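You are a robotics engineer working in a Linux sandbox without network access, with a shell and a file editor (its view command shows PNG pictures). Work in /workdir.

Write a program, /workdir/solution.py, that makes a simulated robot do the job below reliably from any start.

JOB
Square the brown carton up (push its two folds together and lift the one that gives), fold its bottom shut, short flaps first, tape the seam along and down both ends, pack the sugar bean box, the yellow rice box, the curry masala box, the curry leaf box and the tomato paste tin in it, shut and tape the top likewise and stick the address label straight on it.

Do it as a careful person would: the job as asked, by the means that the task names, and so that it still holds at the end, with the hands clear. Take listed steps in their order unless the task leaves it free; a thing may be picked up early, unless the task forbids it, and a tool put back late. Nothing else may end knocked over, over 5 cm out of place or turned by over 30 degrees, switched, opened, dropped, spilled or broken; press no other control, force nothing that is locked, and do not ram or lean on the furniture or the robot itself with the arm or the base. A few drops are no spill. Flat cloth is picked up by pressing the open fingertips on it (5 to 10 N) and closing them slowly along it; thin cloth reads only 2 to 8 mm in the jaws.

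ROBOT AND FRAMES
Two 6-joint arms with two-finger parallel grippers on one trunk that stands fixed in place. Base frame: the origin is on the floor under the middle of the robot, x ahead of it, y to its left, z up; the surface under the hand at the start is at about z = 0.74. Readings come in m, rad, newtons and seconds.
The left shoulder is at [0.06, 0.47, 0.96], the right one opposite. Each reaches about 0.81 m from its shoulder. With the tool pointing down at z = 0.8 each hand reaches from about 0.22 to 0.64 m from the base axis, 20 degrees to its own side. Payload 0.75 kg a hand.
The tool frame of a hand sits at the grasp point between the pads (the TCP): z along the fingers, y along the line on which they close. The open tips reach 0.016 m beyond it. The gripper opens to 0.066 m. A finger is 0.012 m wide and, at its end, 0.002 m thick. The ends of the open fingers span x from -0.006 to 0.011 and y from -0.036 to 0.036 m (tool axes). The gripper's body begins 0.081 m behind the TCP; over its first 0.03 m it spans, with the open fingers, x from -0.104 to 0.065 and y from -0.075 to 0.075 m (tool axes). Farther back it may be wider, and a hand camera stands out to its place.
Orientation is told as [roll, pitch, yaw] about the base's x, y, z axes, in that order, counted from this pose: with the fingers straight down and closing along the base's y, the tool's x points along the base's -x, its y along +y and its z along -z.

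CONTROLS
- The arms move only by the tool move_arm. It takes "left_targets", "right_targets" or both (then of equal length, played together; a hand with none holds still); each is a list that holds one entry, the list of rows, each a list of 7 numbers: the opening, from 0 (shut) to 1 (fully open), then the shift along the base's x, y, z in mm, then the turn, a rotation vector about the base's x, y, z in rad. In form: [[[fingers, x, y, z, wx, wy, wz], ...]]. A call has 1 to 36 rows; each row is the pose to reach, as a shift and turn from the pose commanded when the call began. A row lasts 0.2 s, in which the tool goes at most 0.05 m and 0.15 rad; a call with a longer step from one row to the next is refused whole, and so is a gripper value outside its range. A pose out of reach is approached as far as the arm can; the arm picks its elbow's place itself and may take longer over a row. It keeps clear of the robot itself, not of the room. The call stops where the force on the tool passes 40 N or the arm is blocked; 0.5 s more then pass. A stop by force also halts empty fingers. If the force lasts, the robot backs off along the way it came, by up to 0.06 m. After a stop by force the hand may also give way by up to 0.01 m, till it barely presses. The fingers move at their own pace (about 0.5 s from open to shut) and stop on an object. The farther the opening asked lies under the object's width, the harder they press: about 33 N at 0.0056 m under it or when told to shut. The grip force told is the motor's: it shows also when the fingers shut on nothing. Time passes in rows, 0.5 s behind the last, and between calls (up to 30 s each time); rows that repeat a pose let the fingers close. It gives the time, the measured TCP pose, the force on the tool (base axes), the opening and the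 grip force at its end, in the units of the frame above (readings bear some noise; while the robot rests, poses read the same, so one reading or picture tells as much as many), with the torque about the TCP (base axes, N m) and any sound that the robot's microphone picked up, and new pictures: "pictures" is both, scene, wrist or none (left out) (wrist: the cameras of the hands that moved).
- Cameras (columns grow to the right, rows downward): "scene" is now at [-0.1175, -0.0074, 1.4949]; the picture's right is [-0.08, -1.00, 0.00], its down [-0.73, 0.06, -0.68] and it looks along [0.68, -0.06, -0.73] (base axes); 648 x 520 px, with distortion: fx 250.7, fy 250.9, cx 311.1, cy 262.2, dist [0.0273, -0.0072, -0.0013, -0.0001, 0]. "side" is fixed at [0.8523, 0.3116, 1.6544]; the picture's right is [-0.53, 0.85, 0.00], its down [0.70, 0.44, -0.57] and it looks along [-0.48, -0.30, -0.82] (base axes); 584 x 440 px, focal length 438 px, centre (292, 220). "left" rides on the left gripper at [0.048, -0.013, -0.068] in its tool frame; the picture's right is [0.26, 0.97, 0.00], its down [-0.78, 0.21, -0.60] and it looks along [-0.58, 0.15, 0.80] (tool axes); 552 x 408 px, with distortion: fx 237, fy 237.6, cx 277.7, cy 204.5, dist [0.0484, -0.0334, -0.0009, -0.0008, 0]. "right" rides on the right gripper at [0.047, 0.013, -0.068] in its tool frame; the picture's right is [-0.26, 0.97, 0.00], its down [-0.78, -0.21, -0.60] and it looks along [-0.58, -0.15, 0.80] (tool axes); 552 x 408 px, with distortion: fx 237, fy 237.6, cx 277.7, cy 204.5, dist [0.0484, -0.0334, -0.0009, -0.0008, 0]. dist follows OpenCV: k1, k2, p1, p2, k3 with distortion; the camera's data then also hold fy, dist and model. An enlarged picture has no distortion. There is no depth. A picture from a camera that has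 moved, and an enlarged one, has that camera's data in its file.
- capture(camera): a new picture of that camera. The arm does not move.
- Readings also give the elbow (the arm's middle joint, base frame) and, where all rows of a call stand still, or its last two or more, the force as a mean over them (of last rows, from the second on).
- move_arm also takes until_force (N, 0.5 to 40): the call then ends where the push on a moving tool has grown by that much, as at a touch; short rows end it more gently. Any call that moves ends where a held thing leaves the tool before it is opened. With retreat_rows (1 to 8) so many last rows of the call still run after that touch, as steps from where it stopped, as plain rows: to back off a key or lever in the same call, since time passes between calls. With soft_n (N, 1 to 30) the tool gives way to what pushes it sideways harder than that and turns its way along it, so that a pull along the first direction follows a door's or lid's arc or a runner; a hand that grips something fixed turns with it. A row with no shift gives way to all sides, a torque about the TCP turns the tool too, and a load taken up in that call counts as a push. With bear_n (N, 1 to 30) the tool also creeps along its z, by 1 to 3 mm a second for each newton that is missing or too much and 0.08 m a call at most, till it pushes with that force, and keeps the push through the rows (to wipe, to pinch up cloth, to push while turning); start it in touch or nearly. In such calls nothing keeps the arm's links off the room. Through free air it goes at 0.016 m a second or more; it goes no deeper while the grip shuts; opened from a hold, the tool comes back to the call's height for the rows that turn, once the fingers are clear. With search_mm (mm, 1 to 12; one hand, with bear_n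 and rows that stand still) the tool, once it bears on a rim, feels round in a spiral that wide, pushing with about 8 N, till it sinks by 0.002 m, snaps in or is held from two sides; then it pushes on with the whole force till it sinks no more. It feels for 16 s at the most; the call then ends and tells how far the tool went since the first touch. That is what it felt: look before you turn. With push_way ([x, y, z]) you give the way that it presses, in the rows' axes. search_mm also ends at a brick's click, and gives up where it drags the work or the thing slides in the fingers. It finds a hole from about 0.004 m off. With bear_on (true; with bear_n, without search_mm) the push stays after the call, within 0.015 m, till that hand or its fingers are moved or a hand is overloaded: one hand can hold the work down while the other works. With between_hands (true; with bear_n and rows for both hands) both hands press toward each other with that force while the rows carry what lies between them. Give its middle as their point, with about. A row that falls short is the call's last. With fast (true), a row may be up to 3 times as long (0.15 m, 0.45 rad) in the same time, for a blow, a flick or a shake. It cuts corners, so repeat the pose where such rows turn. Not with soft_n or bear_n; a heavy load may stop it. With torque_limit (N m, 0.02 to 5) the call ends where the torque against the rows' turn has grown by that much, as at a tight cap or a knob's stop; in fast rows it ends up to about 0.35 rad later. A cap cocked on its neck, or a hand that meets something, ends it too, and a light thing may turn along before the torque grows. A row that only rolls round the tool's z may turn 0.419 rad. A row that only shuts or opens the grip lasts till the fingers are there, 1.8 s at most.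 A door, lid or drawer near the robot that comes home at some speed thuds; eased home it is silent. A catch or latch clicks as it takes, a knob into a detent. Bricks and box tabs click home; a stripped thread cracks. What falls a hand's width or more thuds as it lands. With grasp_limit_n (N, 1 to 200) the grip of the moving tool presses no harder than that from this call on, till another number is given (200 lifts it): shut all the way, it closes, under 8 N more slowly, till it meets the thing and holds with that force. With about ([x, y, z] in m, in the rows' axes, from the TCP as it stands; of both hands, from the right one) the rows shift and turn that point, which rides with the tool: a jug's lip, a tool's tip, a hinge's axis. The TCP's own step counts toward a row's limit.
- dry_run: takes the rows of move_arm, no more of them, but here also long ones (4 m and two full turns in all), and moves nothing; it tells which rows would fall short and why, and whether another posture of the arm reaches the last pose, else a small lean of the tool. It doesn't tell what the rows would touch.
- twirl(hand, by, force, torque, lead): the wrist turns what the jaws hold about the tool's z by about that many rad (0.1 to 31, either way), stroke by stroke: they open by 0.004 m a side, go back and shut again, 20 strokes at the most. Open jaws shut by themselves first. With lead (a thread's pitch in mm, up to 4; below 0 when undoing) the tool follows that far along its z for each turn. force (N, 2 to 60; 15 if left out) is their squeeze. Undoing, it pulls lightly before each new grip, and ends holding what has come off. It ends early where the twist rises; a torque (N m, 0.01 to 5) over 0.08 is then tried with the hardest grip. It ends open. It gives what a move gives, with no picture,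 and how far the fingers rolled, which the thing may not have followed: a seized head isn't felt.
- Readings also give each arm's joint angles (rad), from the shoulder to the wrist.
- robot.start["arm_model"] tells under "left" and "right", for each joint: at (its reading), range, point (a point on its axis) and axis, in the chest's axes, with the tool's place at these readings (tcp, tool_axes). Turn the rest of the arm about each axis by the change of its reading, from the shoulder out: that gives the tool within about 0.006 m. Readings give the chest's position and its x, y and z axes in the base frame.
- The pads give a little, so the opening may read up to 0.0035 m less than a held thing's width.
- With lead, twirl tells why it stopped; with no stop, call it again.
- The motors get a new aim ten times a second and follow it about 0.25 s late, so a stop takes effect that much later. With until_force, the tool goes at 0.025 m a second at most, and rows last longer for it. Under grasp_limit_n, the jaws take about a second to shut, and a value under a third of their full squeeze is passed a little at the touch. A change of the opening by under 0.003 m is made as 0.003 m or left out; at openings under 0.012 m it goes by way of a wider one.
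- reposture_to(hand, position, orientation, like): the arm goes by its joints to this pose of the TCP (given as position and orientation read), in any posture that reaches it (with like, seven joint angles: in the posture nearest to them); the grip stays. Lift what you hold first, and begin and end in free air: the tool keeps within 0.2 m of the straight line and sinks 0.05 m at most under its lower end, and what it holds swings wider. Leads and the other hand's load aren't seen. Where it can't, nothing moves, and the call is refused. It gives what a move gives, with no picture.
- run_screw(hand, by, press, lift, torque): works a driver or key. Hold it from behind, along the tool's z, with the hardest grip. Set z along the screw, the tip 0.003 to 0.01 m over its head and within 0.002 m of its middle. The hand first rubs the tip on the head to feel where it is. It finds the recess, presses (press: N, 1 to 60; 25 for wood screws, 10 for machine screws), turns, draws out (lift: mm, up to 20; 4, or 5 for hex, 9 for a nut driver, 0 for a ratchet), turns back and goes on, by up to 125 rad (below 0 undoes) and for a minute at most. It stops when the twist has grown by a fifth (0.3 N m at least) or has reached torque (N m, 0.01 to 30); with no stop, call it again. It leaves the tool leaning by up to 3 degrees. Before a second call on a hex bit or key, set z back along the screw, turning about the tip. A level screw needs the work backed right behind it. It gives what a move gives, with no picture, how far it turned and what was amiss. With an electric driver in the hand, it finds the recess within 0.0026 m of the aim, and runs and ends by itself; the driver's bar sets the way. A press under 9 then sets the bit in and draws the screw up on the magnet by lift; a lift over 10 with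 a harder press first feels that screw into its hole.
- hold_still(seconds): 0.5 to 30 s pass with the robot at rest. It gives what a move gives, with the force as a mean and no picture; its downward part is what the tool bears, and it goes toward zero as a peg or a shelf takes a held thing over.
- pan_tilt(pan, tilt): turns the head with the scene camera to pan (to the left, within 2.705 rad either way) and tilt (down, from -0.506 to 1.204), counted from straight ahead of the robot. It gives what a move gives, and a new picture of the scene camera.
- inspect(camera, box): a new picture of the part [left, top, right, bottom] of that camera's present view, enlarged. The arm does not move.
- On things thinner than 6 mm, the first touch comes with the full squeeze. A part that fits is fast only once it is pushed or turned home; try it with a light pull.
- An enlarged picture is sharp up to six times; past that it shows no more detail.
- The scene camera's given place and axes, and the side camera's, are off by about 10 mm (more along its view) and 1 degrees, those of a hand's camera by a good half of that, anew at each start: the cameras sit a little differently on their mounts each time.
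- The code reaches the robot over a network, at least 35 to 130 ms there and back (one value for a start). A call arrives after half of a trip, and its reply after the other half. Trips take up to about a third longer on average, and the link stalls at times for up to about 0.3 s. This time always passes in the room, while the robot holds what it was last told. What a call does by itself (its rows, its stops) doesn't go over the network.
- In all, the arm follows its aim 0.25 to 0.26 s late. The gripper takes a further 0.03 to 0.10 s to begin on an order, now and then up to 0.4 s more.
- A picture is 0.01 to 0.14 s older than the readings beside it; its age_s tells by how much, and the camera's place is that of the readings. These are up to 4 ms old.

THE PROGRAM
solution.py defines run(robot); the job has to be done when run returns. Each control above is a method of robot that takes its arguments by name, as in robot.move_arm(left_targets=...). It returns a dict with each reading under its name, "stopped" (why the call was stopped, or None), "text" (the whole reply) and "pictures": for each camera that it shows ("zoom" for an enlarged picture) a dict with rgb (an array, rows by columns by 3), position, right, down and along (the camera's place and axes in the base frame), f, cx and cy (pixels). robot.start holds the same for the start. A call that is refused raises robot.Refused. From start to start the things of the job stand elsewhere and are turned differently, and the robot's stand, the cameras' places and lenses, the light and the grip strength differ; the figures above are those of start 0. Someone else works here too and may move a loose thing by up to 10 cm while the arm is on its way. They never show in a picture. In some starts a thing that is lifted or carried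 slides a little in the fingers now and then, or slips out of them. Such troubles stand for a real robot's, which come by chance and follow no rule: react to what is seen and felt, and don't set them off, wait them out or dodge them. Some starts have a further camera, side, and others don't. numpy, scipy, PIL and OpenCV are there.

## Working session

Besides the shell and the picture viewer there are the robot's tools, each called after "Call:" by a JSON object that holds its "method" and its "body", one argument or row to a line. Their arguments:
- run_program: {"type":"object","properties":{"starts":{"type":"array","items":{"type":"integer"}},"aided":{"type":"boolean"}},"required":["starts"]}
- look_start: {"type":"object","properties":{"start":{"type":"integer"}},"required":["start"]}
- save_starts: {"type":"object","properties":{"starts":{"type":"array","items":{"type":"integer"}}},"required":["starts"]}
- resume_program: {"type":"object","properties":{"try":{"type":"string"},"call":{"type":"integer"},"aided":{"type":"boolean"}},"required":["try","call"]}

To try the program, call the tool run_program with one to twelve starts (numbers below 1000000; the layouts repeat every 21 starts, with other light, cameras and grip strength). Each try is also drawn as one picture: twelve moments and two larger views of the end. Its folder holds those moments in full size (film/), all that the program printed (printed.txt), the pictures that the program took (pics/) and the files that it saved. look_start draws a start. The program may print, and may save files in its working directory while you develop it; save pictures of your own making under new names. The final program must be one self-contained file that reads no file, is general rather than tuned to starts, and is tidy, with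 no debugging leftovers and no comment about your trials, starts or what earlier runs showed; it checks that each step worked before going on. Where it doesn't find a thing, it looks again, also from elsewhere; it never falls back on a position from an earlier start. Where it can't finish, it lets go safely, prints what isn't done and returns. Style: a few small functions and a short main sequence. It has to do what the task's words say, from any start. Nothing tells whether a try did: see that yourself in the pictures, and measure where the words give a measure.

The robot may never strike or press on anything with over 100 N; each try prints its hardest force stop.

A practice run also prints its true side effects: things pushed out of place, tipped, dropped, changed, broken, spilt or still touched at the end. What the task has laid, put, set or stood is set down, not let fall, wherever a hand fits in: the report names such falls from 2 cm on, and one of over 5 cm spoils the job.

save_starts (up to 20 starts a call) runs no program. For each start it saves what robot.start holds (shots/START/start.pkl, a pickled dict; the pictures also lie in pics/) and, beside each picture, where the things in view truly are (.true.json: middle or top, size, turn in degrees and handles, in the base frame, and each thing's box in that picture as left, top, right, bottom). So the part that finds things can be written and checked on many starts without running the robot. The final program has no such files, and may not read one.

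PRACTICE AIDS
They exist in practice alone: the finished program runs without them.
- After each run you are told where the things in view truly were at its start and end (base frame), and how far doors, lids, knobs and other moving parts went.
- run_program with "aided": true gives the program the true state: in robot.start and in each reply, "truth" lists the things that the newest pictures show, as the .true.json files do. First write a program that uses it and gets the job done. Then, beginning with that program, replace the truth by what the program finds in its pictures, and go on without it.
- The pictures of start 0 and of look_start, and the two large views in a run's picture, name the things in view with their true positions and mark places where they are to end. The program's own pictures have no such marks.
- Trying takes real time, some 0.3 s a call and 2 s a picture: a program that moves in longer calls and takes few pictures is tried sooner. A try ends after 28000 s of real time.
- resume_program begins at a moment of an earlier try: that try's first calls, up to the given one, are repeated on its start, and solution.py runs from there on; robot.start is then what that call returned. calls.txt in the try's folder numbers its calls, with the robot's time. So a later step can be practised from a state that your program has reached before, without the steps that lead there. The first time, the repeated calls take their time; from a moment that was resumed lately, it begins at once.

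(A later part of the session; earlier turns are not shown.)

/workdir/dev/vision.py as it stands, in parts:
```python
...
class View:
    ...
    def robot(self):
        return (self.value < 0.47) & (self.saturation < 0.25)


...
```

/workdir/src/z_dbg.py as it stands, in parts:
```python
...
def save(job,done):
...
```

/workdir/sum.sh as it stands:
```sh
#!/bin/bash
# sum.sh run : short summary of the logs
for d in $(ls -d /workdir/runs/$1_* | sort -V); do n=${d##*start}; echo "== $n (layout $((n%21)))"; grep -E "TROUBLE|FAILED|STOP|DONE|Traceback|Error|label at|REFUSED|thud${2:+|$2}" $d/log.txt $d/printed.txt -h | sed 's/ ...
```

View /workdir/tmp/m.png

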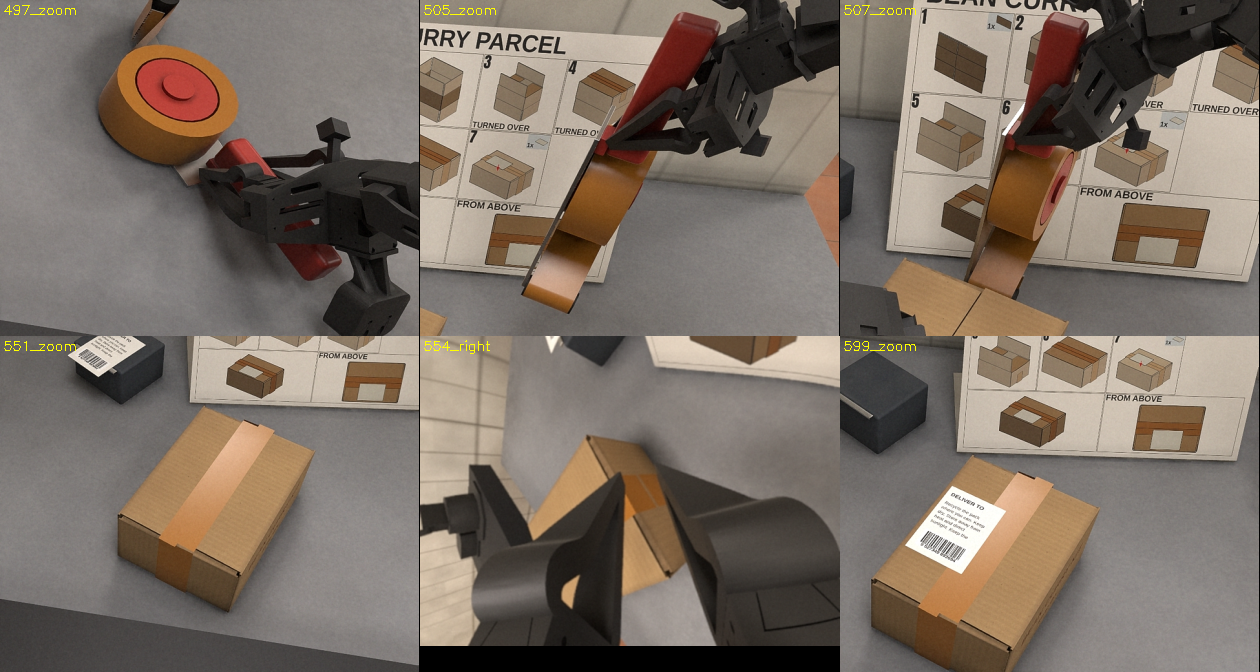

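Call:
{"method": "run_program", "body": {
  "starts": [128,131]
}}

```text
start 128: the program ran to its end; ended at 987 s after 574 calls; force stops 0; side effects: none; picture: runs/113_start128/film.png
truly, at the start (base frame, m): brown carton middle [0.361, -0.011, 0.742], turned -81.0 degrees; sugar bean box middle [0.286, 0.218, 0.761], turned 17.0 degrees; brown carton inside top [0.317, -0.018, 0.828], turned -81.0 degrees; yellow rice box middle [0.464, 0.317, 0.761], turned -90.0 degrees; curry masala box middle [0.504, 0.194, 0.755], turned -90.0 degrees; curry leaf box middle [0.293, 0.375, 0.754], turned 109.0 degrees; tomato paste tin middle [0.293, -0.354, 0.759], turned -59.0 degrees; address label middle [0.635, 0.08, 0.815], turned -104.0 degrees; brown carton back wall middle [0.389, -0.179, 0.752], turned to 178.0 degrees (shut 90.0, open 0.0); brown carton back bottom flap middle [0.296, -0.194, 0.752], turned to 0.0 degrees (shut 90.0, open 0.0); brown carton front bottom flap middle [0.268, -0.027, 0.742], turned to 0.0 degrees (shut 90.0, open 0.0); brown carton left wall middle [0.355, 0.024, 0.749], turned to 2.0 degrees (shut 90.0, open 0.0); brown carton left bottom flap middle [0.266, 0.009, 0.749], turned to 0.0 degrees (shut 90.0, open 0.0); brown carton back top flap middle [0.481, -0.163, 0.752], turned to 0.0 degrees (shut 90.0, open 0.0); brown carton front top flap middle [0.453, 0.004, 0.742], turned to 0.0 degrees (shut 90.0, open 0.0); brown carton left top flap middle [0.444, 0.038, 0.749], turned to 0.0 degrees (shut 90.0, open 0.0)
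truly, at the end (base frame, m): brown carton middle [0.36, -0.118, 0.792], turned 156.0 degrees; sugar bean box middle [0.313, 0.0, 0.768], turned 65.0 degrees; brown carton inside top [0.395, -0.038, 0.748], turned 156.0 degrees; yellow rice box middle [0.387, -0.039, 0.764], turned -114.0 degrees; curry masala box middle [0.322, -0.008, 0.804], turned -111.0 degrees; curry leaf box middle [0.395, -0.01, 0.799], turned -113.0 degrees; tomato paste tin middle [0.365, -0.079, 0.804], turned 6.0 degrees; address label middle [0.407, 0.003, 0.845], turned -113.0 degrees; red tape gun middle [0.388, -0.474, 0.769], turned -9.0 degrees; brown carton front top flap middle [0.378, -0.078, 0.843], turned to 90.1 degrees (shut 90.0, open 0.0); leaflet middle [0.676, -0.334, 0.873], turned -86.0 degrees; brown carton left top flap middle [0.464, -0.07, 0.839], turned to 90.0 degrees (shut 90.0, open 0.0)
truly, parts that move: brown carton back wall turns from 90 (shut) to 0 (open) degrees: 178 at the start, 45 to 178 on the way, 92 at the end; brown carton back bottom flap turns from 90 (shut) to 0 (open) degrees: 0 at the start, -1.3 to 90.4 on the way, 90 at the end; brown carton front bottom flap turns from 90 (shut) to 0 (open) degrees: 0 at the start, -0.8 to 90.3 on the way, 90 at the end; brown carton left wall turns from 90 (shut) to 0 (open) degrees: 2 at the start, 2 to 135 on the way, 88 at the end; brown carton left bottom flap turns from 90 (shut) to 0 (open) degrees: 0 at the start, -1.7 to 142.9 on the way, 89.7 at the end; brown carton back top flap turns from 90 (shut) to 0 (open) degrees: 0 at the start, -63.1 to 90.3 on the way, 90.3 at the end; brown carton front top flap turns from 90 (shut) to 0 (open) degrees: 0 at the start, -63.3 to 90.3 on the way, 90.1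 at the end; brown carton left top flap turns from 90 (shut) to 0 (open) degrees: 0 at the start, 0 to 146.8 on the way, 90 at the end

start 131: the program ran to its end; ended at 1113 s after 660 calls; force stops 0; side effects: none; picture: runs/113_start131/film.png
truly, at the start (base frame, m): brown carton middle [0.451, 0.085, 0.742], turned -81.0 degrees; sugar bean box middle [0.434, 0.272, 0.761], turned -175.0 degrees; brown carton inside top [0.407, 0.078, 0.828], turned -81.0 degrees; yellow rice box middle [0.271, 0.239, 0.761], turned -56.0 degrees; curry masala box middle [0.317, 0.415, 0.755], turned 169.0 degrees; curry leaf box middle [0.436, 0.432, 0.754], turned 42.0 degrees; tomato paste tin middle [0.244, -0.338, 0.759], turned -107.0 degrees; address label middle [0.675, 0.171, 0.815], turned -126.0 degrees; brown carton front bottom flap middle [0.358, 0.071, 0.742], turned to 0.0 degrees (shut 90.0, open 0.0); brown carton back bottom flap middle [0.384, -0.097, 0.752], turned to 0.0 degrees (shut 90.0, open 0.0); brown carton left bottom flap middle [0.357, 0.106, 0.749], turned to 0.0 degrees (shut 90.0, open 0.0); brown carton back wall middle [0.477, -0.083, 0.752], turned to 178.0 degrees (shut 90.0, open 0.0); brown carton left wall middle [0.446, 0.12, 0.749], turned to 2.0 degrees (shut 90.0, open 0.0); brown carton front top flap middle [0.544, 0.099, 0.742], turned to 0.0 degrees (shut 90.0, open 0.0); brown carton back top flap middle [0.569, -0.069, 0.752], turned to 0.0 degrees (shut 90.0, open 0.0); brown carton left top flap middle [0.535, 0.133, 0.749], turned to 0.0 degrees (shut 90.0, open 0.0)
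truly, at the end (base frame, m): brown carton middle [0.359, -0.111, 0.792], turned 155.0 degrees; sugar bean box middle [0.325, 0.003, 0.768], turned -111.0 degrees; brown carton inside top [0.396, -0.032, 0.748], turned 155.0 degrees; yellow rice box middle [0.395, -0.033, 0.764], turned -114.0 degrees; curry masala box middle [0.322, -0.002, 0.804], turned 67.0 degrees; curry leaf box middle [0.396, -0.009, 0.799], turned -114.0 degrees; tomato paste tin middle [0.365, -0.073, 0.804], turned -43.0 degrees; address label middle [0.406, 0.01, 0.845], turned -115.0 degrees; red tape gun middle [0.423, -0.398, 0.769], turned 26.0 degrees; brown carton front top flap middle [0.377, -0.072, 0.843], turned to 90.1 degrees (shut 90.0, open 0.0); brown carton left top flap middle [0.464, -0.065, 0.838], turned to 91.8 degrees (shut 90.0, open 0.0)
truly, parts that move: brown carton front bottom flap turns from 90 (shut) to 0 (open) degrees: 0 at the start, -1.4 to 90.3 on the way, 90 at the end; brown carton back bottom flap turns from 90 (shut) to 0 (open) degrees: 0 at the start, -1.5 to 90.3 on the way, 90 at the end; brown carton left bottom flap turns from 90 (shut) to 0 (open) degrees: 0 at the start, -0.7 to 150 on the way, 89.7 at the end; brown carton back wall turns from 90 (shut) to 0 (open) degrees: 178 at the start, 45 to 178 on the way, 92.1 at the end; brown carton left wall turns from 90 (shut) to 0 (open) degrees: 2 at the start, 2 to 135 on the way, 87.9 at the end; brown carton front top flap turns from 90 (shut) to 0 (open) degrees: 0 at the start, -64.4 to 90.3 on the way, 90.1 at the end; brown carton back top flap turns from 90 (shut) to 0 (open) degrees: 0 at the start, -63 to 90.3 on the way, 90.3 at the end; brown carton left top flap turns from 90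 (shut) to 0 (open) degrees: 0 at the start, 0 to 152.1 on the way, 91.8 at the end
```

```bash
cd /workdir; ./sum.sh 113 | head -80; ls runs | tail -20
```

```text
== 128 (layout 2)
label at (array([-0.0001,  0.0418]), np.float64(0.5)) 1.0
DONE
== 131 (layout 5)
[259] TROUBLE the tape does not run down both ends tape_shut:1721 check_tape:1688
[423]  STOP stopped in row 6 (left hand): the held thing left the tool
[423] TROUBLE stopped in row 6 (left hand): the held thing left the tool put_in:2037 pick:1988
label at (array([0.0018, 0.042 ]), np.float64(-0.3)) 1.0
DONE
107_start126
107_start130
108_start120
109_start120
110_start120
111_start115
112_start121
112_start122
112_start124
112_start125
112_start127
112_start128
112_start129
112_start131
112_start132
112_start133
112_start134
112_start135
113_start128
113_start131
```

```bash
cd /workdir; cat src/g_pack.py
```

```text
# ---------------------------------------------------------------- packing

HAND = np.concatenate([lattice((-0.035, 0.035), (-0.075, 0.075), (-0.105, -0.07)),
                       lattice((-0.104, -0.04), (-0.022, 0.022), (-0.13, -0.081)),
                       lattice((0.035, 0.065), (-0.025, 0.025), (-0.1, -0.06)),
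                       lattice((-0.035, 0.035), (-0.035, 0.035), (-0.22, -0.11), step=0.03)])
FEEDER = [block((-0.036, 0.085), (-0.06, 0.06), (0, 0.075)), block((-0.057, 0), (-0.038, 0.038), (0.073, 0.077))]
GUN = [block((-0.066, 0.07), (-0.012, 0.012), (0, 0.044)), block((0.06, 0.245), (-0.048, -0.005), (0, 0.055))] + [
    block((-0.055, 0.055), (-0.023, 0.023), (0, 0.054)) @ rot(Z, a) + vec(0.124, 0.027, 0) for a in (0, 45, 90, 135)]
GUN_ROOM = block((-0.17, 0.25), (-0.07, 0.08), (0, 0.1))
WORKING_PLACE = np.array([solid((0.35, 0.265, 0.1), vec(0.359, -0.033, WORKING_YAW)), solid((0.31, 0.29, 0.1), vec(0.345, -0.025, 0))])
FLOOR = 0.0075
SLOTS = {SUGAR: (0.058, -0.005, 0, 0), RICE: (-0.012, -0.008, 0, 0.011), MASALA: (0.06, -0.003, 0.042, 0),
         LEAF: (-0.01, 0.026, 0.042, 0.014), TIN: (-0.012, -0.046, 0.042, 0.016)}


def hand_points(opening):
    """Points that fill the hand, in its tool axes."""
    fingers = [block((-0.001 - 0.4 * d, 0.005, 0.011 + 0.2 * d), (opening / 2, opening / 2 + 0.003 + 0.4 * d), (TIP - d,))
               for d in np.arange(0, 0.08, 0.007)]
    return np.concatenate([HAND] + [finger * [1, side, 1] for finger in fingers for side in (1, -1)])


def filling(thing, pose):
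    """Points that fill a thing on the table."""
    length, width, height = thing.size
    if thing.round:
        return drum(*pose[:2], width / 2, TABLE + np.linspace(0, height, 4))
    return on_table([lattice((-length / 2, length / 2), (-width / 2, width / 2), (0, height))], pose)[0]


def clearance(points, solids):
    """Least distance of points from blocks; below zero inside one."""
    edges = solids[:, [4, 2, 1]] - solids[:, :1]
    size = np.linalg.norm(edges, axis=2)
    out = np.abs((points - solids.mean(1)[:, None]) @ (edges / size[..., None]).transpose(0, 2, 1)) - size[:, None] / 2
    return (np.linalg.norm(np.maximum(out, 0), axis=2) + np.minimum(out.max(2), 0)).min()


def free_way(arm, options, solids, opening, first):
    """(room, poses) of a way down to one of the options: (cost, position, axes, held points in the tool's axes)."""
    hand = hand_points(opening)
    slopes = [0 * X] + [s * heading(a) for s in (0.15, 0.4) for a in np.arange(8) * np.pi / 4]

    def room_at(p, R, points):
        room = clearance(p + points @ R.T, solids) if arm.margin(joints_for(arm.side, p, R)) > 0.07 else -1
        return room if room > 0.001 else room - 0.02

    ranked = sorted(((min(room_at(p, R, hand), 0.01), cost, p, R, held) for cost, p, R, held in options), key=lambda o: o[1] - o[0])
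    best = (-0.04, -1, None)
    for room, cost, p, R, held in ranked[:20]:
        start, points = p - first * R[:, 2], np.r_[hand, held]
        inward = np.cross(arm.outward(p), Z)
        for lean, slope in itertools.product((0, 12, 24), slopes):
            way, least = [], room
            for t in np.linspace(0, 1, 13)[1:]:
                if least - cost > best[0] + 0.0005:
                    way.append((start + t * (0.975 - start[2]) * (Z + slope), rot(inward, lean * t) @ R))
                    least = min(least, room_at(*way[-1], points))
            if least - cost > best[0] + 0.0005:
                best = (least - cost, least, [way[-1], (start, R), (p, R)])
    return best[1:]


def carried_along(hand, before, after):
    """The pose of a hand that keeps its place on a thing whose pose on the table changes."""
    spin = about_z(after[2] - before[2])
    return vec(*after[:2], 0) + spin @ (hand[0] - vec(*before[:2], 0)), spin @ hand[1]


def leaning(yaw, tilt, roll):
    """Tool axes closing across a heading, leant by tilt towards the heading and rolled about it."""
    a = heading(yaw)
    return rot(a, roll) @ tool(-Z - np.tan(np.radians(tilt)) * a, np.cross(a, Z))


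def plan_grasp(rig, thing, pose, solids):
    """(room, way down, arm) for the better hand. A rolled hand goes down till its lower finger touches the table."""
    options, points = [], filling(thing, pose)
    yaws, offs = (range(0, 360, 30), [0]) if thing.round else ((0, 180), (0, 0.012, -0.012, 0.022, -0.022))
    for yaw, tilt, roll, off in itertools.product(pose[2] + np.radians(yaws), (10, 2, 18, 26, 40, 50, 60), range(-24, 25, 6), offs):
        level = max(0.45 * thing.size[2] - 0.0004 * abs(roll), 0.033 * np.sin(np.radians(abs(roll))) + 0.006 * np.sin(np.radians(tilt)) - 0.001)
        p, R = by_tip(vec(*pose[:2], TABLE + level) + off * heading(yaw), leaning(yaw, tilt, roll))
        cost = 0.0001 * abs(tilt - 10) + 0.006 * (tilt > 30) + 0.00001 * roll ** 2 + 0.2 * abs(off)
        if (p + HAND @ R.T)[:, 2].min() > TABLE + 0.012:
            options.append((cost, p, R, (points - p) @ R))
    plans = [(*free_way(arm, options, solids, JAWS, 0.55 * thing.size[2] + 0.016), arm) for arm in rig.arms]
    return max(plans, key=lambda plan: plan[0] - 0.01 * norm(plan[2].shoulder[:2] - pose[:2]))


def plan_drop(arm, thing, held, slot, box, solids):
    """(room, way down) to set a held thing crosswise on a point in the carton."""
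    options = []
    for way, tilt, roll, off in itertools.product((1, -1), (-4, 3, 10, 17), range(-20, 21, 4), (0, 0.005, -0.005, 0.01, -0.01)):
        R = leaning(box.pose[2] + way * np.pi / 2, tilt, roll)
        points = held @ R.T
        p = slot + off * box.w - vec(*points.mean(0)[:2], points[:, 2].min())
        slant = np.ptp(points[:, 2]) - thing.size[2]
        if slant < 0.028:
            options.append((0.3 * slant + 0.3 * abs(off), p, R, held))
    return free_way(arm, options, solids, min(thing.size[1] + 0.01, JAWS), 0)


class Bench:
    """What lies on the table besides the carton, and the moves that carry the goods."""

    def __init__(self, rig, eyes, gun):
        self.rig, self.eyes, self.gun = rig, eyes, gun
        self.goods, self.label, self.doubted = {}, vec(0.58, 0.28, 0), None

    def look(self):
        self.gun.seek()
        self.seek_label()
        for thing in GOODS:
            self.seek(thing)

    def seek_label(self):
        self.label = self.eyes.seek(LABEL.name, find_label, 0.25, [vec(*self.label[:2], TABLE + FEEDER_TOP)], PLACES)

    def seek(self, thing):
        last = [vec(*self.goods[thing][:2], TABLE)] if thing in self.goods else []
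        self.goods[thing] = self.eyes.seek(thing.name, thing.find, 0.25, last, PLACES, also=[self.eyes.from_ahead])
        return self.goods[thing]

    def solids(self, parts, without):
        return np.array([*parts, STAND, *on_table(FEEDER, self.label), *on_table(GUN, self.gun.pose),
                         *(solid(thing.size, pose) for thing, pose in self.goods.items() if thing is not without)])

    def plan(self, thing, parts):
        return plan_grasp(self.rig, thing, self.goods[thing], self.solids(parts, thing))

    def free_up(self, thing, parts):
        """Set aside the nearest neighbour of a thing that there is no room to grip."""
        distances = {other: norm((pose - self.goods[thing])[:2]) for other, pose in self.goods.items() if other is not thing}
        for other in sorted(distances, key=distances.get):
            if distances[other] < 0.16 and self.plan(other, parts)[0] > 0.004:
                return self.set_aside(other, parts, [solid((0.22, 0.22, 0.1), self.goods[thing])])

    def pick(self, thing, parts):
        """Take a thing off the table; gives the arm, the way it took, and the thing's points in the tool's axes.

        If the hand's camera misses it, the head looks again, and is believed if it finds it unmoved."""
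        rig, pose = self.rig, self.seek(thing)
        room, way, arm = self.plan(thing, parts)
        if room < 0.003:
            self.free_up(thing, parts)
            room, way, arm = self.plan(thing, parts)
        log(thing.name, pose, arm.name, round(room, 4))  #D
        if room < 0.001:
            raise Failed(f'there is no room to grip the {thing.name}')
        rig.go(arm, grip=1.0, grasp_limit_n=200)
        rig.sweep(arm, joints_for(arm.side, *way[0]), 0.04)
        rig.go(arm, *way[1], speed=0.1, free=True)
        view = self.eyes.hand(arm)
        seen = thing.track(view, pose)
        rig.keep(view, 'hand', pose=pose, name=thing.name); log('  seen', seen, round(thing.dbg, 2)); rig.thing(thing.name)  #D
        if seen is None or moved(pose, seen, 0.06) > 0.012:
            doubted, self.doubted, seen = self.doubted, pose, pose
            if doubted is None or norm((doubted - pose)[:2]) > 0.004:
                rig.go(arm, *way[0])
                raise Failed(f'the {thing.name} was not where it had been seen')
        self.goods[thing], way = seen, [carried_along(step, pose, seen) for step in way]
        rig.go(arm, *way[1], speed=0.05)
        rig.settle(arm)
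        rig.go(arm, *way[2], speed=0.05)
        rig.show('down', arm)  #D
        if arm.lag(-Z) < 0.009:
            rig.go(arm, grip=0, hold=5, grasp_limit_n=12)
        held = (filling(thing, seen) - arm.p) @ arm.R
        if not arm.holds(thing.size[1]):
            rig.move({arm: [(None, None, 1.0)] * 3 + way[1::-1]}, grasp_limit_n=200)
            raise Failed(f'the {thing.name} was not gripped')
        rig.move({arm: way[1::-1]}, speed=0.1)
        dbg_held(rig, arm, thing, held)  #D
        return arm, way, held

    def lay(self, arm, thing, way, slide=0 * X):
        """Set the held thing down by a way, after sliding it along just above its place."""
        rig, (p, R) = self.rig, way[-1]
        rig.sweep(arm, joints_for(arm.side, *way[0]), 0.06)
        dbg_held(rig, arm, thing)  #D
        if not arm.holds(thing.size[1]):
            raise Failed(f'the {thing.name} slipped')
        rig.go(arm, p + 0.007 * Z, R, speed=0.08, free=True)
        rig.settle(arm)
        rig.move({arm: [(p + slide + 0.005 * Z,), (p + slide - 0.001 * Z,)]}, speed=0.03)
        rig.show('set', arm); dbg_held(rig, arm, thing)  #D
        if not arm.holds(thing.size[1]) or arm.lag(-Z) > 0.02:
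            raise Failed(f'the {thing.name} did not get to its place')
        rig.go(arm, grip=min((thing.size[1] + 0.009) / JAWS, 1), hold=3, grasp_limit_n=200)
        rig.move({arm: [(p + slide + 0.03 * Z,), way[0]]}, speed=0.08)
        rig.park(arm)

    def lay_aside(self, arm, thing, grasp, parts, needed=()):
        """Set the held thing down where it and the hand have room, out of the blocks of room that are needed."""
        pose, solids = self.goods[thing], self.solids(parts, thing)
        needed = np.array([*needed, *solids, *on_table([GUN_ROOM], self.gun.pose)])
        alike = [at for other, at in self.goods.items() if other is not thing and other.colour == thing.colour]
        hand, best = hand_points(JAWS), (-1, pose, grasp)
        for x, y, spin in itertools.product(np.arange(0.32, 0.59, 0.02), np.arange(0.2, 0.53, 0.02), (0, 45, -45, 90)):
            goal = vec(x, -arm.side * y, pose[2] + np.radians(spin))
            end, own = carried_along(grasp, pose, goal), filling(thing, goal)
            cost = 0.02 * moved(pose, goal, 0.05) + 0.02 * any(norm((at - goal)[:2]) < 0.16 for at in alike)
            room = min(clearance(own, needed), 0.57 - np.abs(own[:, 1]).max(), 0.03)
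            if room - cost > best[0] and all(arm.margin(joints_for(arm.side, end[0] + up * Z, end[1])) > 0.15 for up in (0, 0.2)):
                room = min(room, 2 * clearance(end[0] + hand @ end[1].T, solids))
                best = max(best, (room - cost, goal, end), key=lambda b: b[0])
        _, goal, (p, R) = best
        log('aside', goal, round(best[0], 3))  #D
        self.lay(arm, thing, [(p + 0.2 * Z, R), (p, R)])
        self.goods[thing] = goal

    def set_aside(self, thing, parts, needed):
        arm, way, _ = self.pick(thing, parts)
        self.lay_aside(arm, thing, way[-1], [*parts, *opened(np.r_[PACKING_POSE, -0.6, -0.6])], needed)


def put_in(job, thing):
    bench, (along, across, up, slide) = job.bench, SLOTS[thing]
    job.see(opened, (-35, -35))
    box, parts = Box(job.carton, FLOOR), opened(job.carton)
    arm, way_back, held = bench.pick(thing, parts)
    room, way = plan_drop(arm, thing, held, box.at(along, across, up), box, np.array(parts))
    log('drop', round(room, 4))  #D
    try:
        if room < 0.004:
            raise Failed(f'there is no room to put the {thing.name} in')
        bench.lay(arm, thing, way, slide * box.m)
    except Failed:
        if arm.holds(thing.size[1]):
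            job.rig.shift(arm, max(way_back[0][0][2] - arm.p[2], 0) * Z, speed=0.08)
            bench.lay_aside(arm, thing, way_back[-1], parts)
        raise
    del bench.goods[thing]


def pack(job):
    for thing in GOODS:
        job.rig.retry(lambda: put_in(job, thing), tries=5)
    dbg_packed(job)  #D
```

```bash
cd /workdir; cat runs/112_start128/printed.txt | tail; sed -n 340,430p runs/112_start128/calls.txt | cut -c1-220
```

```text
Stopped: the sugar bean box was not gripped. Not done: packing the goods, shutting the top, taping the top, sticking the label on, putting the tape gun back
340 554.2 s reposture_to
341 554.5 s inspect
342 554.8 s inspect
343 557.2 s move_arm
344 563.6 s move_arm
345 566.1 s move_arm
346 566.2 s capture
347 567.0 s move_arm
348 568.0 s move_arm
349 568.7 s move_arm
350 570.1 s move_arm
351 572.6 s move_arm
352 573.8 s move_arm
353 575.2 s move_arm
354 576.5 s move_arm
355 577.9 s move_arm
356 580.5 s reposture_to
357 580.6 s inspect
358 580.9 s inspect
359 583.4 s move_arm
360 589.7 s move_arm
361 592.3 s move_arm
362 592.4 s capture
363 593.2 s move_arm
364 594.6 s move_arm
365 597.1 s move_arm
366 598.3 s move_arm
367 599.6 s move_arm
368 601.0 s move_arm
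369 602.4 s move_arm
370 605.0 s reposture_to
371 605.1 s inspect
372 605.4 s inspect
373 607.9 s move_arm
374 614.2 s move_arm
375 616.8 s move_arm
376 616.9 s capture
377 617.7 s move_arm
378 618.6 s move_arm
379 620.0 s move_arm
380 622.6 s move_arm
381 623.7 s move_arm
382 625.1 s move_arm
383 626.5 s move_arm
384 627.9 s move_arm
385 630.5 s reposture_to
```

```bash
cd /workdir; python3 - <<'E'
from PIL import Image
import glob
fs=sorted(glob.glob('runs/112_start128/pics/*'))
print([f.split('/')[-1] for f in fs if f.endswith('png')][-40:])
E
grep -n -i "sugar" runs/113_start128/log.txt | head -20
```

```text
['134_zoom.png', '135_zoom.png', '156_zoom.png', '157_zoom.png', '178_zoom.png', '179_zoom.png', '193_zoom.png', '194_zoom.png', '195_zoom.png', '209_zoom.png', '215_zoom.png', '216_zoom.png', '229_zoom.png', '234_zoom.png', '243_zoom.png', '247_zoom.png', '298_zoom.png', '299_zoom.png', '301_right.png', '303_zoom.png', '315_zoom.png', '316_zoom.png', '333_zoom.png', '334_zoom.png', '357_zoom.png', '358_zoom.png', '360_zoom.png', '364_left.png', '370_zoom.png', '371_zoom.png', '376_left.png', '385_zoom.png', '386_zoom.png', '390_left.png', '402_zoom.png', '403_zoom.png', '407_left.png', '417_zoom.png', '418_zoom.png', '422_left.png']
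136:sugar bean box [0.285  0.2178 0.305 ] left 0.01
```

```bash
cd /workdir; python3 - <<'E'
from PIL import Image
fs=['357_zoom','358_zoom','360_zoom','364_left','370_zoom','371_zoom','376_left','390_left','422_left']
ims=[Image.open(f'runs/112_start128/pics/{f}.png').convert('RGB') for f in fs]
W=552;H=420
m=Image.new('RGB',(W*3,H*3))
for i,im in enumerate(ims):
    im.thumbnail((W,H)); m.paste(im,((i%3)*W,(i//3)*H))
m.save('tmp/m.png')
E
sed -n 315,341p runs/112_start128/calls.txt | tr '\n' ';'; sed -n 130,150p runs/113_start128/log.txt; ls runs/112_start128
```

```text
315 510.8 s inspect;316 511.4 s inspect;317 511.7 s inspect;318 513.9 s move_arm;319 519.3 s move_arm;320 521.6 s move_arm;321 521.7 s capture;322 523.3 s move_arm;323 524.4 s move_arm;324 525.8 s move_arm;325 527.1 s move_arm;326 529.6 s reposture_to;327 529.6 s inspect;328 529.9 s inspect;329 532.0 s move_arm;330 538.6 s move_arm;331 541.2 s move_arm;332 541.2 s capture;333 542.1 s move_arm;334 543.5 s move_arm;335 546.0 s move_arm;336 547.2 s move_arm;337 548.6 s move_arm;338 550.1 s move_arm;339 551.5 s move_arm;340 554.2 s reposture_to;341 554.5 s inspect;[310] slack left 0.028
[312]  l p[0.46  0.073 0.899] dp[1 1 1] dR[-0.4 -0.3 -0.1] f[-10   7  -1] w0.0025 q[0.6 0.9 0.8 0.6 1.5 0.1]
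[312]  r p[ 0.377 -0.159  0.898] dp[3 0 0] dR[ 0.3  0.2 -1. ] f[-4 -5  1] w0.0025 q[0.5 0.2 2.  0.9 0.8 0.3]
see opened [ 0.391  -0.0305] [159.1 -32.9 -34.7] 1.56 
checkpoint 316 setting it upright 508 cpu 16
see opened [ 0.391  -0.0304] [159.1 -33.  -34.4] 1.55 
sugar bean box [0.285  0.2178 0.305 ] left 0.01
  seen [0.2841 0.2168 0.2975] 0.71
[325] down l p[0.279 0.218 0.775] dp[-3  2 -1] dR[ 0.  -0.1 -0.1] f[ 1 -1  2] w0.0655 q[ 0.8  0.4  2.1  0.2  0.7 -2.3]
drop 0.008
[331] slack left 0.026
[333] set l p[ 0.337 -0.012  0.79 ] dp[1 2 2] dR[-0.   0.2  0.3] f[ 2 -1  0] w0.0552 q[ 0.9  1.1  0.8  0.3  1.5 -1. ]
[334] slack left 0.032
see opened [ 0.3915 -0.0307] [159.2 -33.  -34.4] 1.56 
yellow rice box [0.4623 0.3175 1.5737] left 0.01
  seen [0.4627 0.3171 1.5718] 0.97
[346] down l p[0.458 0.315 0.772] dp[-5  0 -4] dR[ 0.2  0.7 -0.1] f[-3  1  3] w0.0652 q[ 0.3  0.6  1.8  0.2  0.8 -1.5]
drop 0.0098
[353] set l p[ 0.384 -0.036  0.781] dp[-3 -1  3] dR[ 0.   0.2 -0.5] f[-4  8  1] w0.0552 q[ 1.   1.1  0.8  0.2  1.2 -1. ]
[354] slack left 0.035
see opened [ 0.3891 -0.0299] [159.5 -32.8 -34.5] 1.59 
calls.txt
film
film.png
pics
printed.txt
solution.py
```

View /workdir/tmp/m.png

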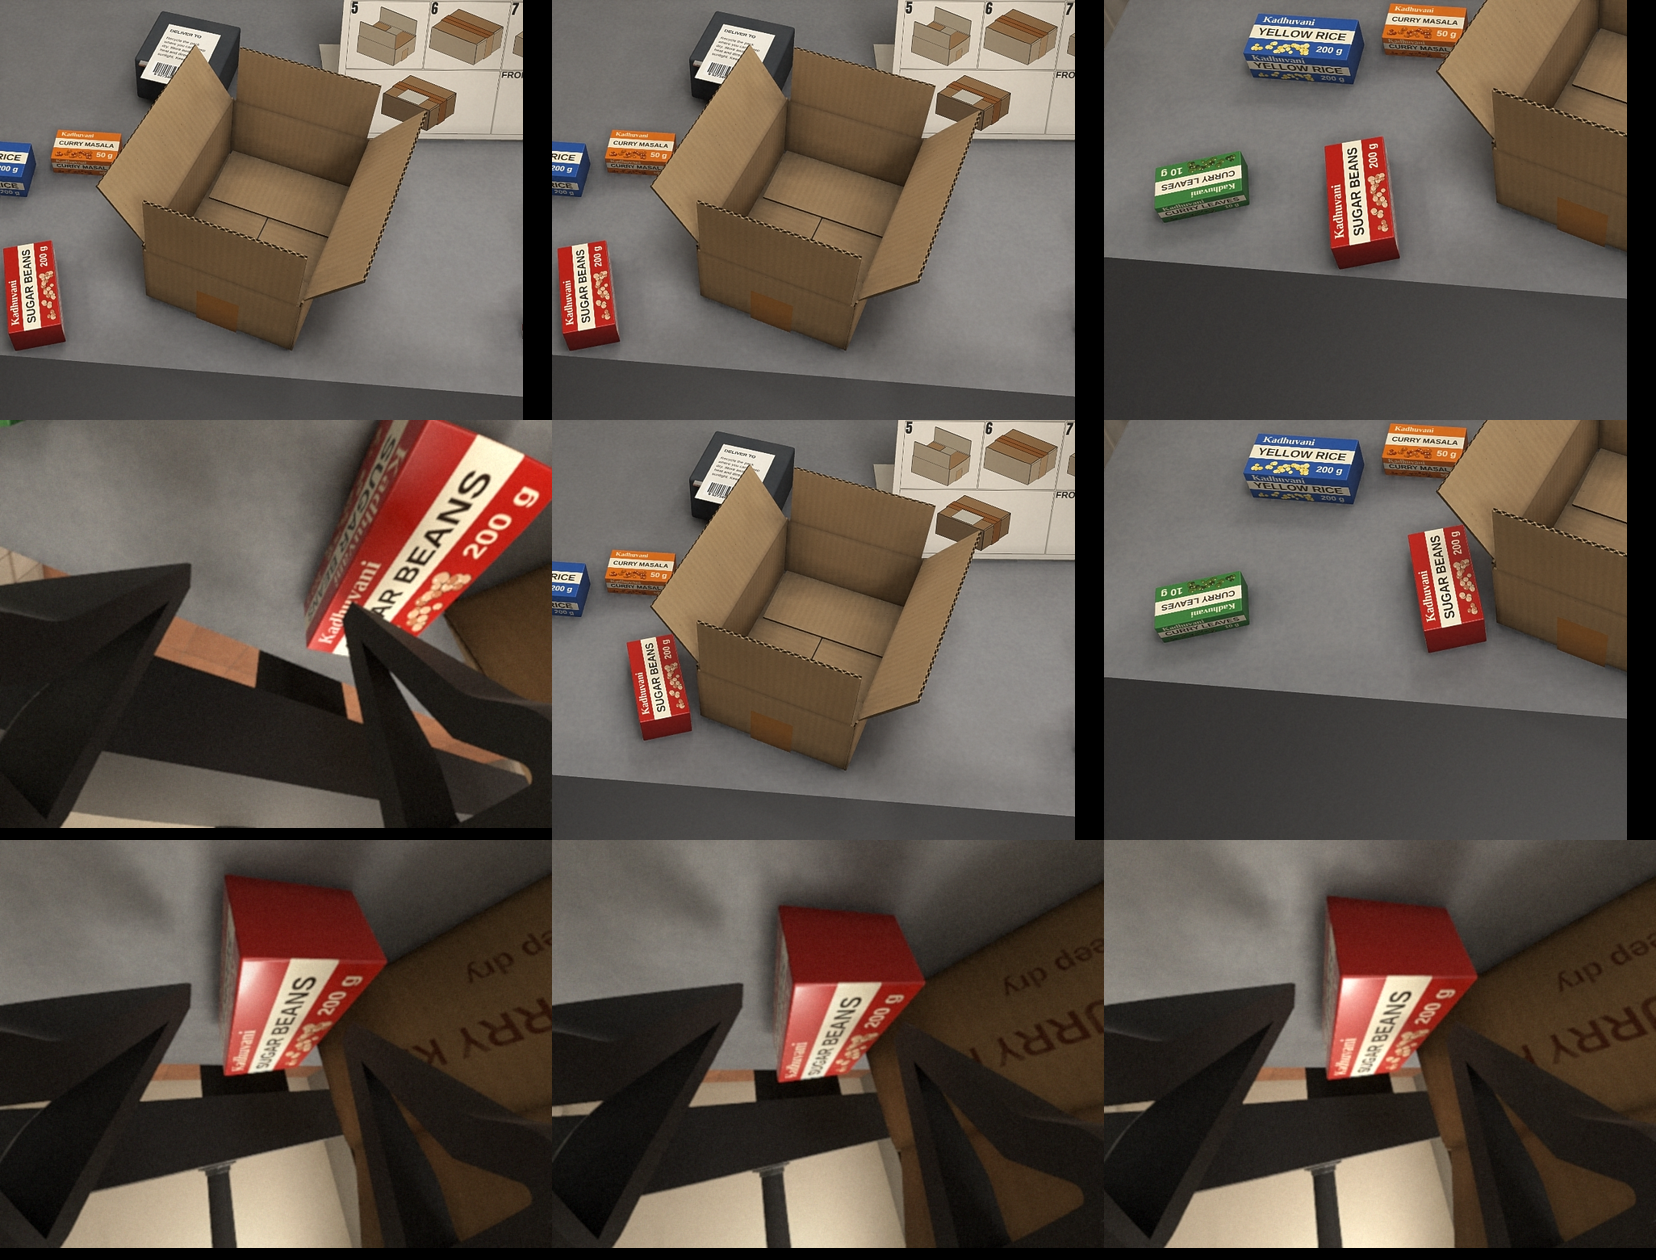

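```bash
cd /workdir; cat x.sh; cat > tmp/exp.py <<'E'
def run(robot):
    s = robot.start
    print(s['text'])
    robot.capture(camera='left')
    robot.inspect(camera='scene', box=[130,230,330,390])
    try:
        robot.inspect(camera='side', box=[150,100,450,330])
    except Exception as e:
        print(e)
E
cp tmp/exp.py solution.py; grep -n "def holds" -A6 src/a_core.py; grep -n "def retry" -A25 src/a_core.py
```

```text
#!/bin/bash
# x.sh tmp/exp.py : dev build with an experiment's own run()
cd /workdir; (cat src/[a-z]_*.py; echo "SNAP=1"; cat $1) > solution.py && python3 -m py_compile solution.py
237:    def holds(self, thickness):
238-        return self.grip == 0 and abs(self.width - thickness) < min(0.6 * thickness, 0.008)
239-
240-    def resume_from_reading(self):
241-        """After a stop the command is not told; take it from where the arm rests."""
242-        self.way, self.trim, self.adrift = np.zeros(6), np.zeros(6), True
243-        self.aim_at(self.q)
458:    def retry(self, step, *arms, tries=3):
459-        """Do a step; if it fails, withdraw the arms and begin it anew."""
460-        for left in reversed(range(tries)):
461-            try:
462-                return step()
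463-            except (Failed, self.robot.Refused) as trouble:
464-                self.trouble(trouble)  #D
465-                if not left:
466-                    raise Failed(trouble) from None
467-                self.withdraw(*arms)
```

Call:
{"method": "resume_program", "body": {
  "try": "112_start128",
  "call": 351
}}

```text
start 128: the program ran to its end; ended at 573 s after 3 calls; force stops 0; side effects: none; picture: runs/114_start128/film.png
truly, at the start (base frame, m): brown carton middle [0.361, -0.011, 0.742], turned -81.0 degrees; sugar bean box middle [0.286, 0.218, 0.761], turned 17.0 degrees; brown carton inside top [0.317, -0.018, 0.828], turned -81.0 degrees; yellow rice box middle [0.464, 0.317, 0.761], turned -90.0 degrees; curry masala box middle [0.504, 0.194, 0.755], turned -90.0 degrees; curry leaf box middle [0.293, 0.375, 0.754], turned 109.0 degrees; tomato paste tin middle [0.293, -0.354, 0.759], turned -59.0 degrees; address label middle [0.635, 0.08, 0.815], turned -104.0 degrees; brown carton back wall middle [0.389, -0.179, 0.752], turned to 178.0 degrees (shut 90.0, open 0.0); brown carton back bottom flap middle [0.296, -0.194, 0.752], turned to 0.0 degrees (shut 90.0, open 0.0); brown carton front bottom flap middle [0.268, -0.027, 0.742], turned to 0.0 degrees (shut 90.0, open 0.0); brown carton left wall middle [0.355, 0.024, 0.749], turned to 2.0 degrees (shut 90.0, open 0.0); brown carton left bottom flap middle [0.266, 0.009, 0.749], turned to 0.0 degrees (shut 90.0, open 0.0); brown carton back top flap middle [0.481, -0.163, 0.752], turned to 0.0 degrees (shut 90.0, open 0.0); brown carton front top flap middle [0.453, 0.004, 0.742], turned to 0.0 degrees (shut 90.0, open 0.0); brown carton left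 top flap middle [0.444, 0.038, 0.749], turned to 0.0 degrees (shut 90.0, open 0.0)
truly, at the end (base frame, m): brown carton middle [0.365, -0.115, 0.792], turned 159.0 degrees; sugar bean box middle [0.33, 0.143, 0.761], turned 17.0 degrees; brown carton inside top [0.395, -0.033, 0.748], turned 159.0 degrees; yellow rice box middle [0.464, 0.317, 0.761], turned -90.0 degrees; curry masala box middle [0.504, 0.194, 0.755], turned -90.0 degrees; curry leaf box middle [0.293, 0.375, 0.754], turned 109.0 degrees; tomato paste tin middle [0.293, -0.354, 0.759], turned -59.0 degrees; address label middle [0.635, 0.08, 0.815], turned -104.0 degrees; brown carton back top flap middle [0.428, 0.074, 0.878], turned to -35.7 degrees (shut 90.0, open 0.0); brown carton right top flap middle [0.278, 0.01, 0.882], turned to 0.0 degrees (shut 90.0, open 0.0); brown carton back wall middle [0.419, 0.05, 0.792], turned to 92.2 degrees (shut 90.0, open 0.0); red tape gun middle [0.39, -0.473, 0.769], turned -8.0 degrees; brown carton right wall middle [0.278, 0.011, 0.792], turned to 87.8 degrees (shut 90.0, open 0.0); brown carton back bottom flap middle [0.404, 0.01, 0.742], turned to 90.3 degrees (shut 90.0, open 0.0); brown carton front top flap middle [0.356, -0.137, 0.879], turned to -34.1 degrees (shut 90.0, open 0.0); brown carton right bottom flap middle [0.319, -0.003, 0.746], turned to 90.0 degrees (shut 90.0, open 0.0)
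truly, parts that move: brown carton back wall turns from 90 (shut) to 0 (open) degrees: 178 at the start, 45 to 178 on the way, 92.2 at the end; brown carton back bottom flap turns from 90 (shut) to 0 (open) degrees: 0 at the start, -1.5 to 90.4 on the way, 90.3 at the end; brown carton front bottom flap turns from 90 (shut) to 0 (open) degrees: 0 at the start, -1.5 to 90.3 on the way, 90.2 at the end; brown carton left wall turns from 90 (shut) to 0 (open) degrees: 2 at the start, 2 to 135 on the way, 87.8 at the end; brown carton left bottom flap turns from 90 (shut) to 0 (open) degrees: 0 at the start, -1.8 to 143.8 on the way, 90 at the end; brown carton back top flap turns from 90 (shut) to 0 (open) degrees: 0 at the start, -63.4 to 2.6 on the way, -35.7 at the end; brown carton front top flap turns from 90 (shut) to 0 (open) degrees: 0 at the start, -63.1 to 3 on the way, -34.1 at the end; brown carton left top flap turns from 90 (shut) to 0 (open) degrees: 0 at the start, 0 to 0 on the way, -0 at the end
t: 572.6
left_position: [0.3591, 0.2391, 0.9654]
left_orientation: [0.317, -0.374, -2.988]
left_contact_force: [-0.1, -1.4, -3.0]
left_torque: [-0.08, -0.11, 0.1]
left_gripper_width: 0.0661
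left_grip_force: 0.0
left_joint angles: [0.417, 0.173, 0.0, 1.751, 0.475, 1.381, -2.641]
left_elbow: [0.161, 0.425, 1.245]
right_position: [0.3271, -0.4196, 1.0496]
right_orientation: [0.022, 0.023, -0.009]
right_contact_force: [1.4, 0.2, 0.0]
right_torque: [0.02, 0.01, -0.04]
right_gripper_width: 0.0333
right_grip_force: 0.0
right_joint angles: [0.168, -0.274, 0.0, 1.897, 0.026, 1.538, 0.175]
right_elbow: [0.036, -0.474, 1.2649]
left joints allow a turn about the tool's z of: [0.349, -5.585]
chest position: [-0.0, -0.0001, 0.9599]
chest axes: [[1.0, 0.0, 0.0], [0.0, 1.0, 0.0], [0.0, 0.0, 1.0]]
head pan, tilt: [0.103, 0.878]
```

Call:
{"method": "resume_program", "body": {
  "try": "112_start128",
  "call": 350
}}

```text
start 128: the program ran to its end; ended at 570 s after 3 calls; force stops 0; side effects: pk beans is still touched; picture: runs/115_start128/film.png
truly, at the start (base frame, m): brown carton middle [0.361, -0.011, 0.742], turned -81.0 degrees; sugar bean box middle [0.286, 0.218, 0.761], turned 17.0 degrees; brown carton inside top [0.317, -0.018, 0.828], turned -81.0 degrees; yellow rice box middle [0.464, 0.317, 0.761], turned -90.0 degrees; curry masala box middle [0.504, 0.194, 0.755], turned -90.0 degrees; curry leaf box middle [0.293, 0.375, 0.754], turned 109.0 degrees; tomato paste tin middle [0.293, -0.354, 0.759], turned -59.0 degrees; address label middle [0.635, 0.08, 0.815], turned -104.0 degrees; brown carton back wall middle [0.389, -0.179, 0.752], turned to 178.0 degrees (shut 90.0, open 0.0); brown carton back bottom flap middle [0.296, -0.194, 0.752], turned to 0.0 degrees (shut 90.0, open 0.0); brown carton front bottom flap middle [0.268, -0.027, 0.742], turned to 0.0 degrees (shut 90.0, open 0.0); brown carton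 left wall middle [0.355, 0.024, 0.749], turned to 2.0 degrees (shut 90.0, open 0.0); brown carton left bottom flap middle [0.266, 0.009, 0.749], turned to 0.0 degrees (shut 90.0, open 0.0); brown carton back top flap middle [0.481, -0.163, 0.752], turned to 0.0 degrees (shut 90.0, open 0.0); brown carton front top flap middle [0.453, 0.004, 0.742], turned to 0.0 degrees (shut 90.0, open 0.0); brown carton left top flap middle [0.444, 0.038, 0.749], turned to 0.0 degrees (shut 90.0, open 0.0)
truly, at the end (base frame, m): brown carton middle [0.365, -0.115, 0.792], turned 159.0 degrees; sugar bean box middle [0.332, 0.137, 0.767], turned 18.0 degrees; brown carton inside top [0.395, -0.033, 0.748], turned 159.0 degrees; yellow rice box middle [0.464, 0.317, 0.761], turned -90.0 degrees; curry masala box middle [0.504, 0.194, 0.755], turned -90.0 degrees; curry leaf box middle [0.293, 0.375, 0.754], turned 109.0 degrees; tomato paste tin middle [0.293, -0.354, 0.759], turned -59.0 degrees; address label middle [0.635, 0.08, 0.815], turned -104.0 degrees; brown carton back wall middle [0.419, 0.05, 0.792], turned to 92.2 degrees (shut 90.0, open 0.0); brown carton back top flap middle [0.428, 0.074, 0.878], turned to -35.7 degrees (shut 90.0, open 0.0); brown carton back bottom flap middle [0.404, 0.01, 0.742], turned to 90.3 degrees (shut 90.0, open 0.0); brown carton right wall middle [0.278, 0.011, 0.792], turned to 87.8 degrees (shut 90.0, open 0.0); brown carton right bottom flap middle [0.319, -0.003, 0.746], turned to 90.0 degrees (shut 90.0, open 0.0); brown carton right top flap middle [0.278, 0.01, 0.882], turned to 0.0 degrees (shut 90.0, open 0.0); brown carton front bottom flap middle [0.38, -0.074, 0.742], turned to 90.2 degrees (shut 90.0, open 0.0); brown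 carton left bottom flap middle [0.465, -0.061, 0.746], turned to 90.0 degrees (shut 90.0, open 0.0)
truly, parts that move: brown carton back wall turns from 90 (shut) to 0 (open) degrees: 178 at the start, 45 to 178 on the way, 92.2 at the end; brown carton back bottom flap turns from 90 (shut) to 0 (open) degrees: 0 at the start, -1.5 to 90.4 on the way, 90.3 at the end; brown carton front bottom flap turns from 90 (shut) to 0 (open) degrees: 0 at the start, -1.5 to 90.3 on the way, 90.2 at the end; brown carton left wall turns from 90 (shut) to 0 (open) degrees: 2 at the start, 2 to 135 on the way, 87.8 at the end; brown carton left bottom flap turns from 90 (shut) to 0 (open) degrees: 0 at the start, -1.8 to 143.8 on the way, 90 at the end; brown carton back top flap turns from 90 (shut) to 0 (open) degrees: 0 at the start, -63.4 to 2.6 on the way, -35.7 at the end; brown carton front top flap turns from 90 (shut) to 0 (open) degrees: 0 at the start, -63.1 to 3 on the way, -34.1 at the end; brown carton left top flap turns from 90 (shut) to 0 (open) degrees: 0 at the start, 0 to 0 on the way, -0 at the end
t: 570.1
left_position: [0.3536, 0.1544, 0.7795]
left_orientation: [0.361, -0.358, -3.018]
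left_contact_force: [-2.6, 10.9, 27.7]
left_torque: [-0.26, 0.12, 0.02]
left_gripper_width: 0.0661
left_grip_force: 0.0
left_joint angles: [0.597, 0.6, 0.0, 1.792, 0.672, 0.885, -2.824]
left_elbow: [0.241, 0.347, 1.174]
right_position: [0.3271, -0.4196, 1.0495]
right_orientation: [0.022, 0.025, -0.009]
right_contact_force: [1.5, 0.2, 0.0]
right_torque: [0.03, 0.01, -0.04]
right_gripper_width: 0.0333
right_grip_force: 0.0
right_joint angles: [0.168, -0.274, 0.0, 1.897, 0.026, 1.538, 0.175]
right_elbow: [0.037, -0.474, 1.2649]
left joints allow a turn about the tool's z of: [0.175, -5.76]
chest position: [-0.0003, -0.0, 0.9599]
chest axes: [[1.0, 0.0, 0.0003], [0.0, 1.0, -0.0001], [-0.0003, 0.0001, 1.0]]
head pan, tilt: [0.103, 0.878]
```

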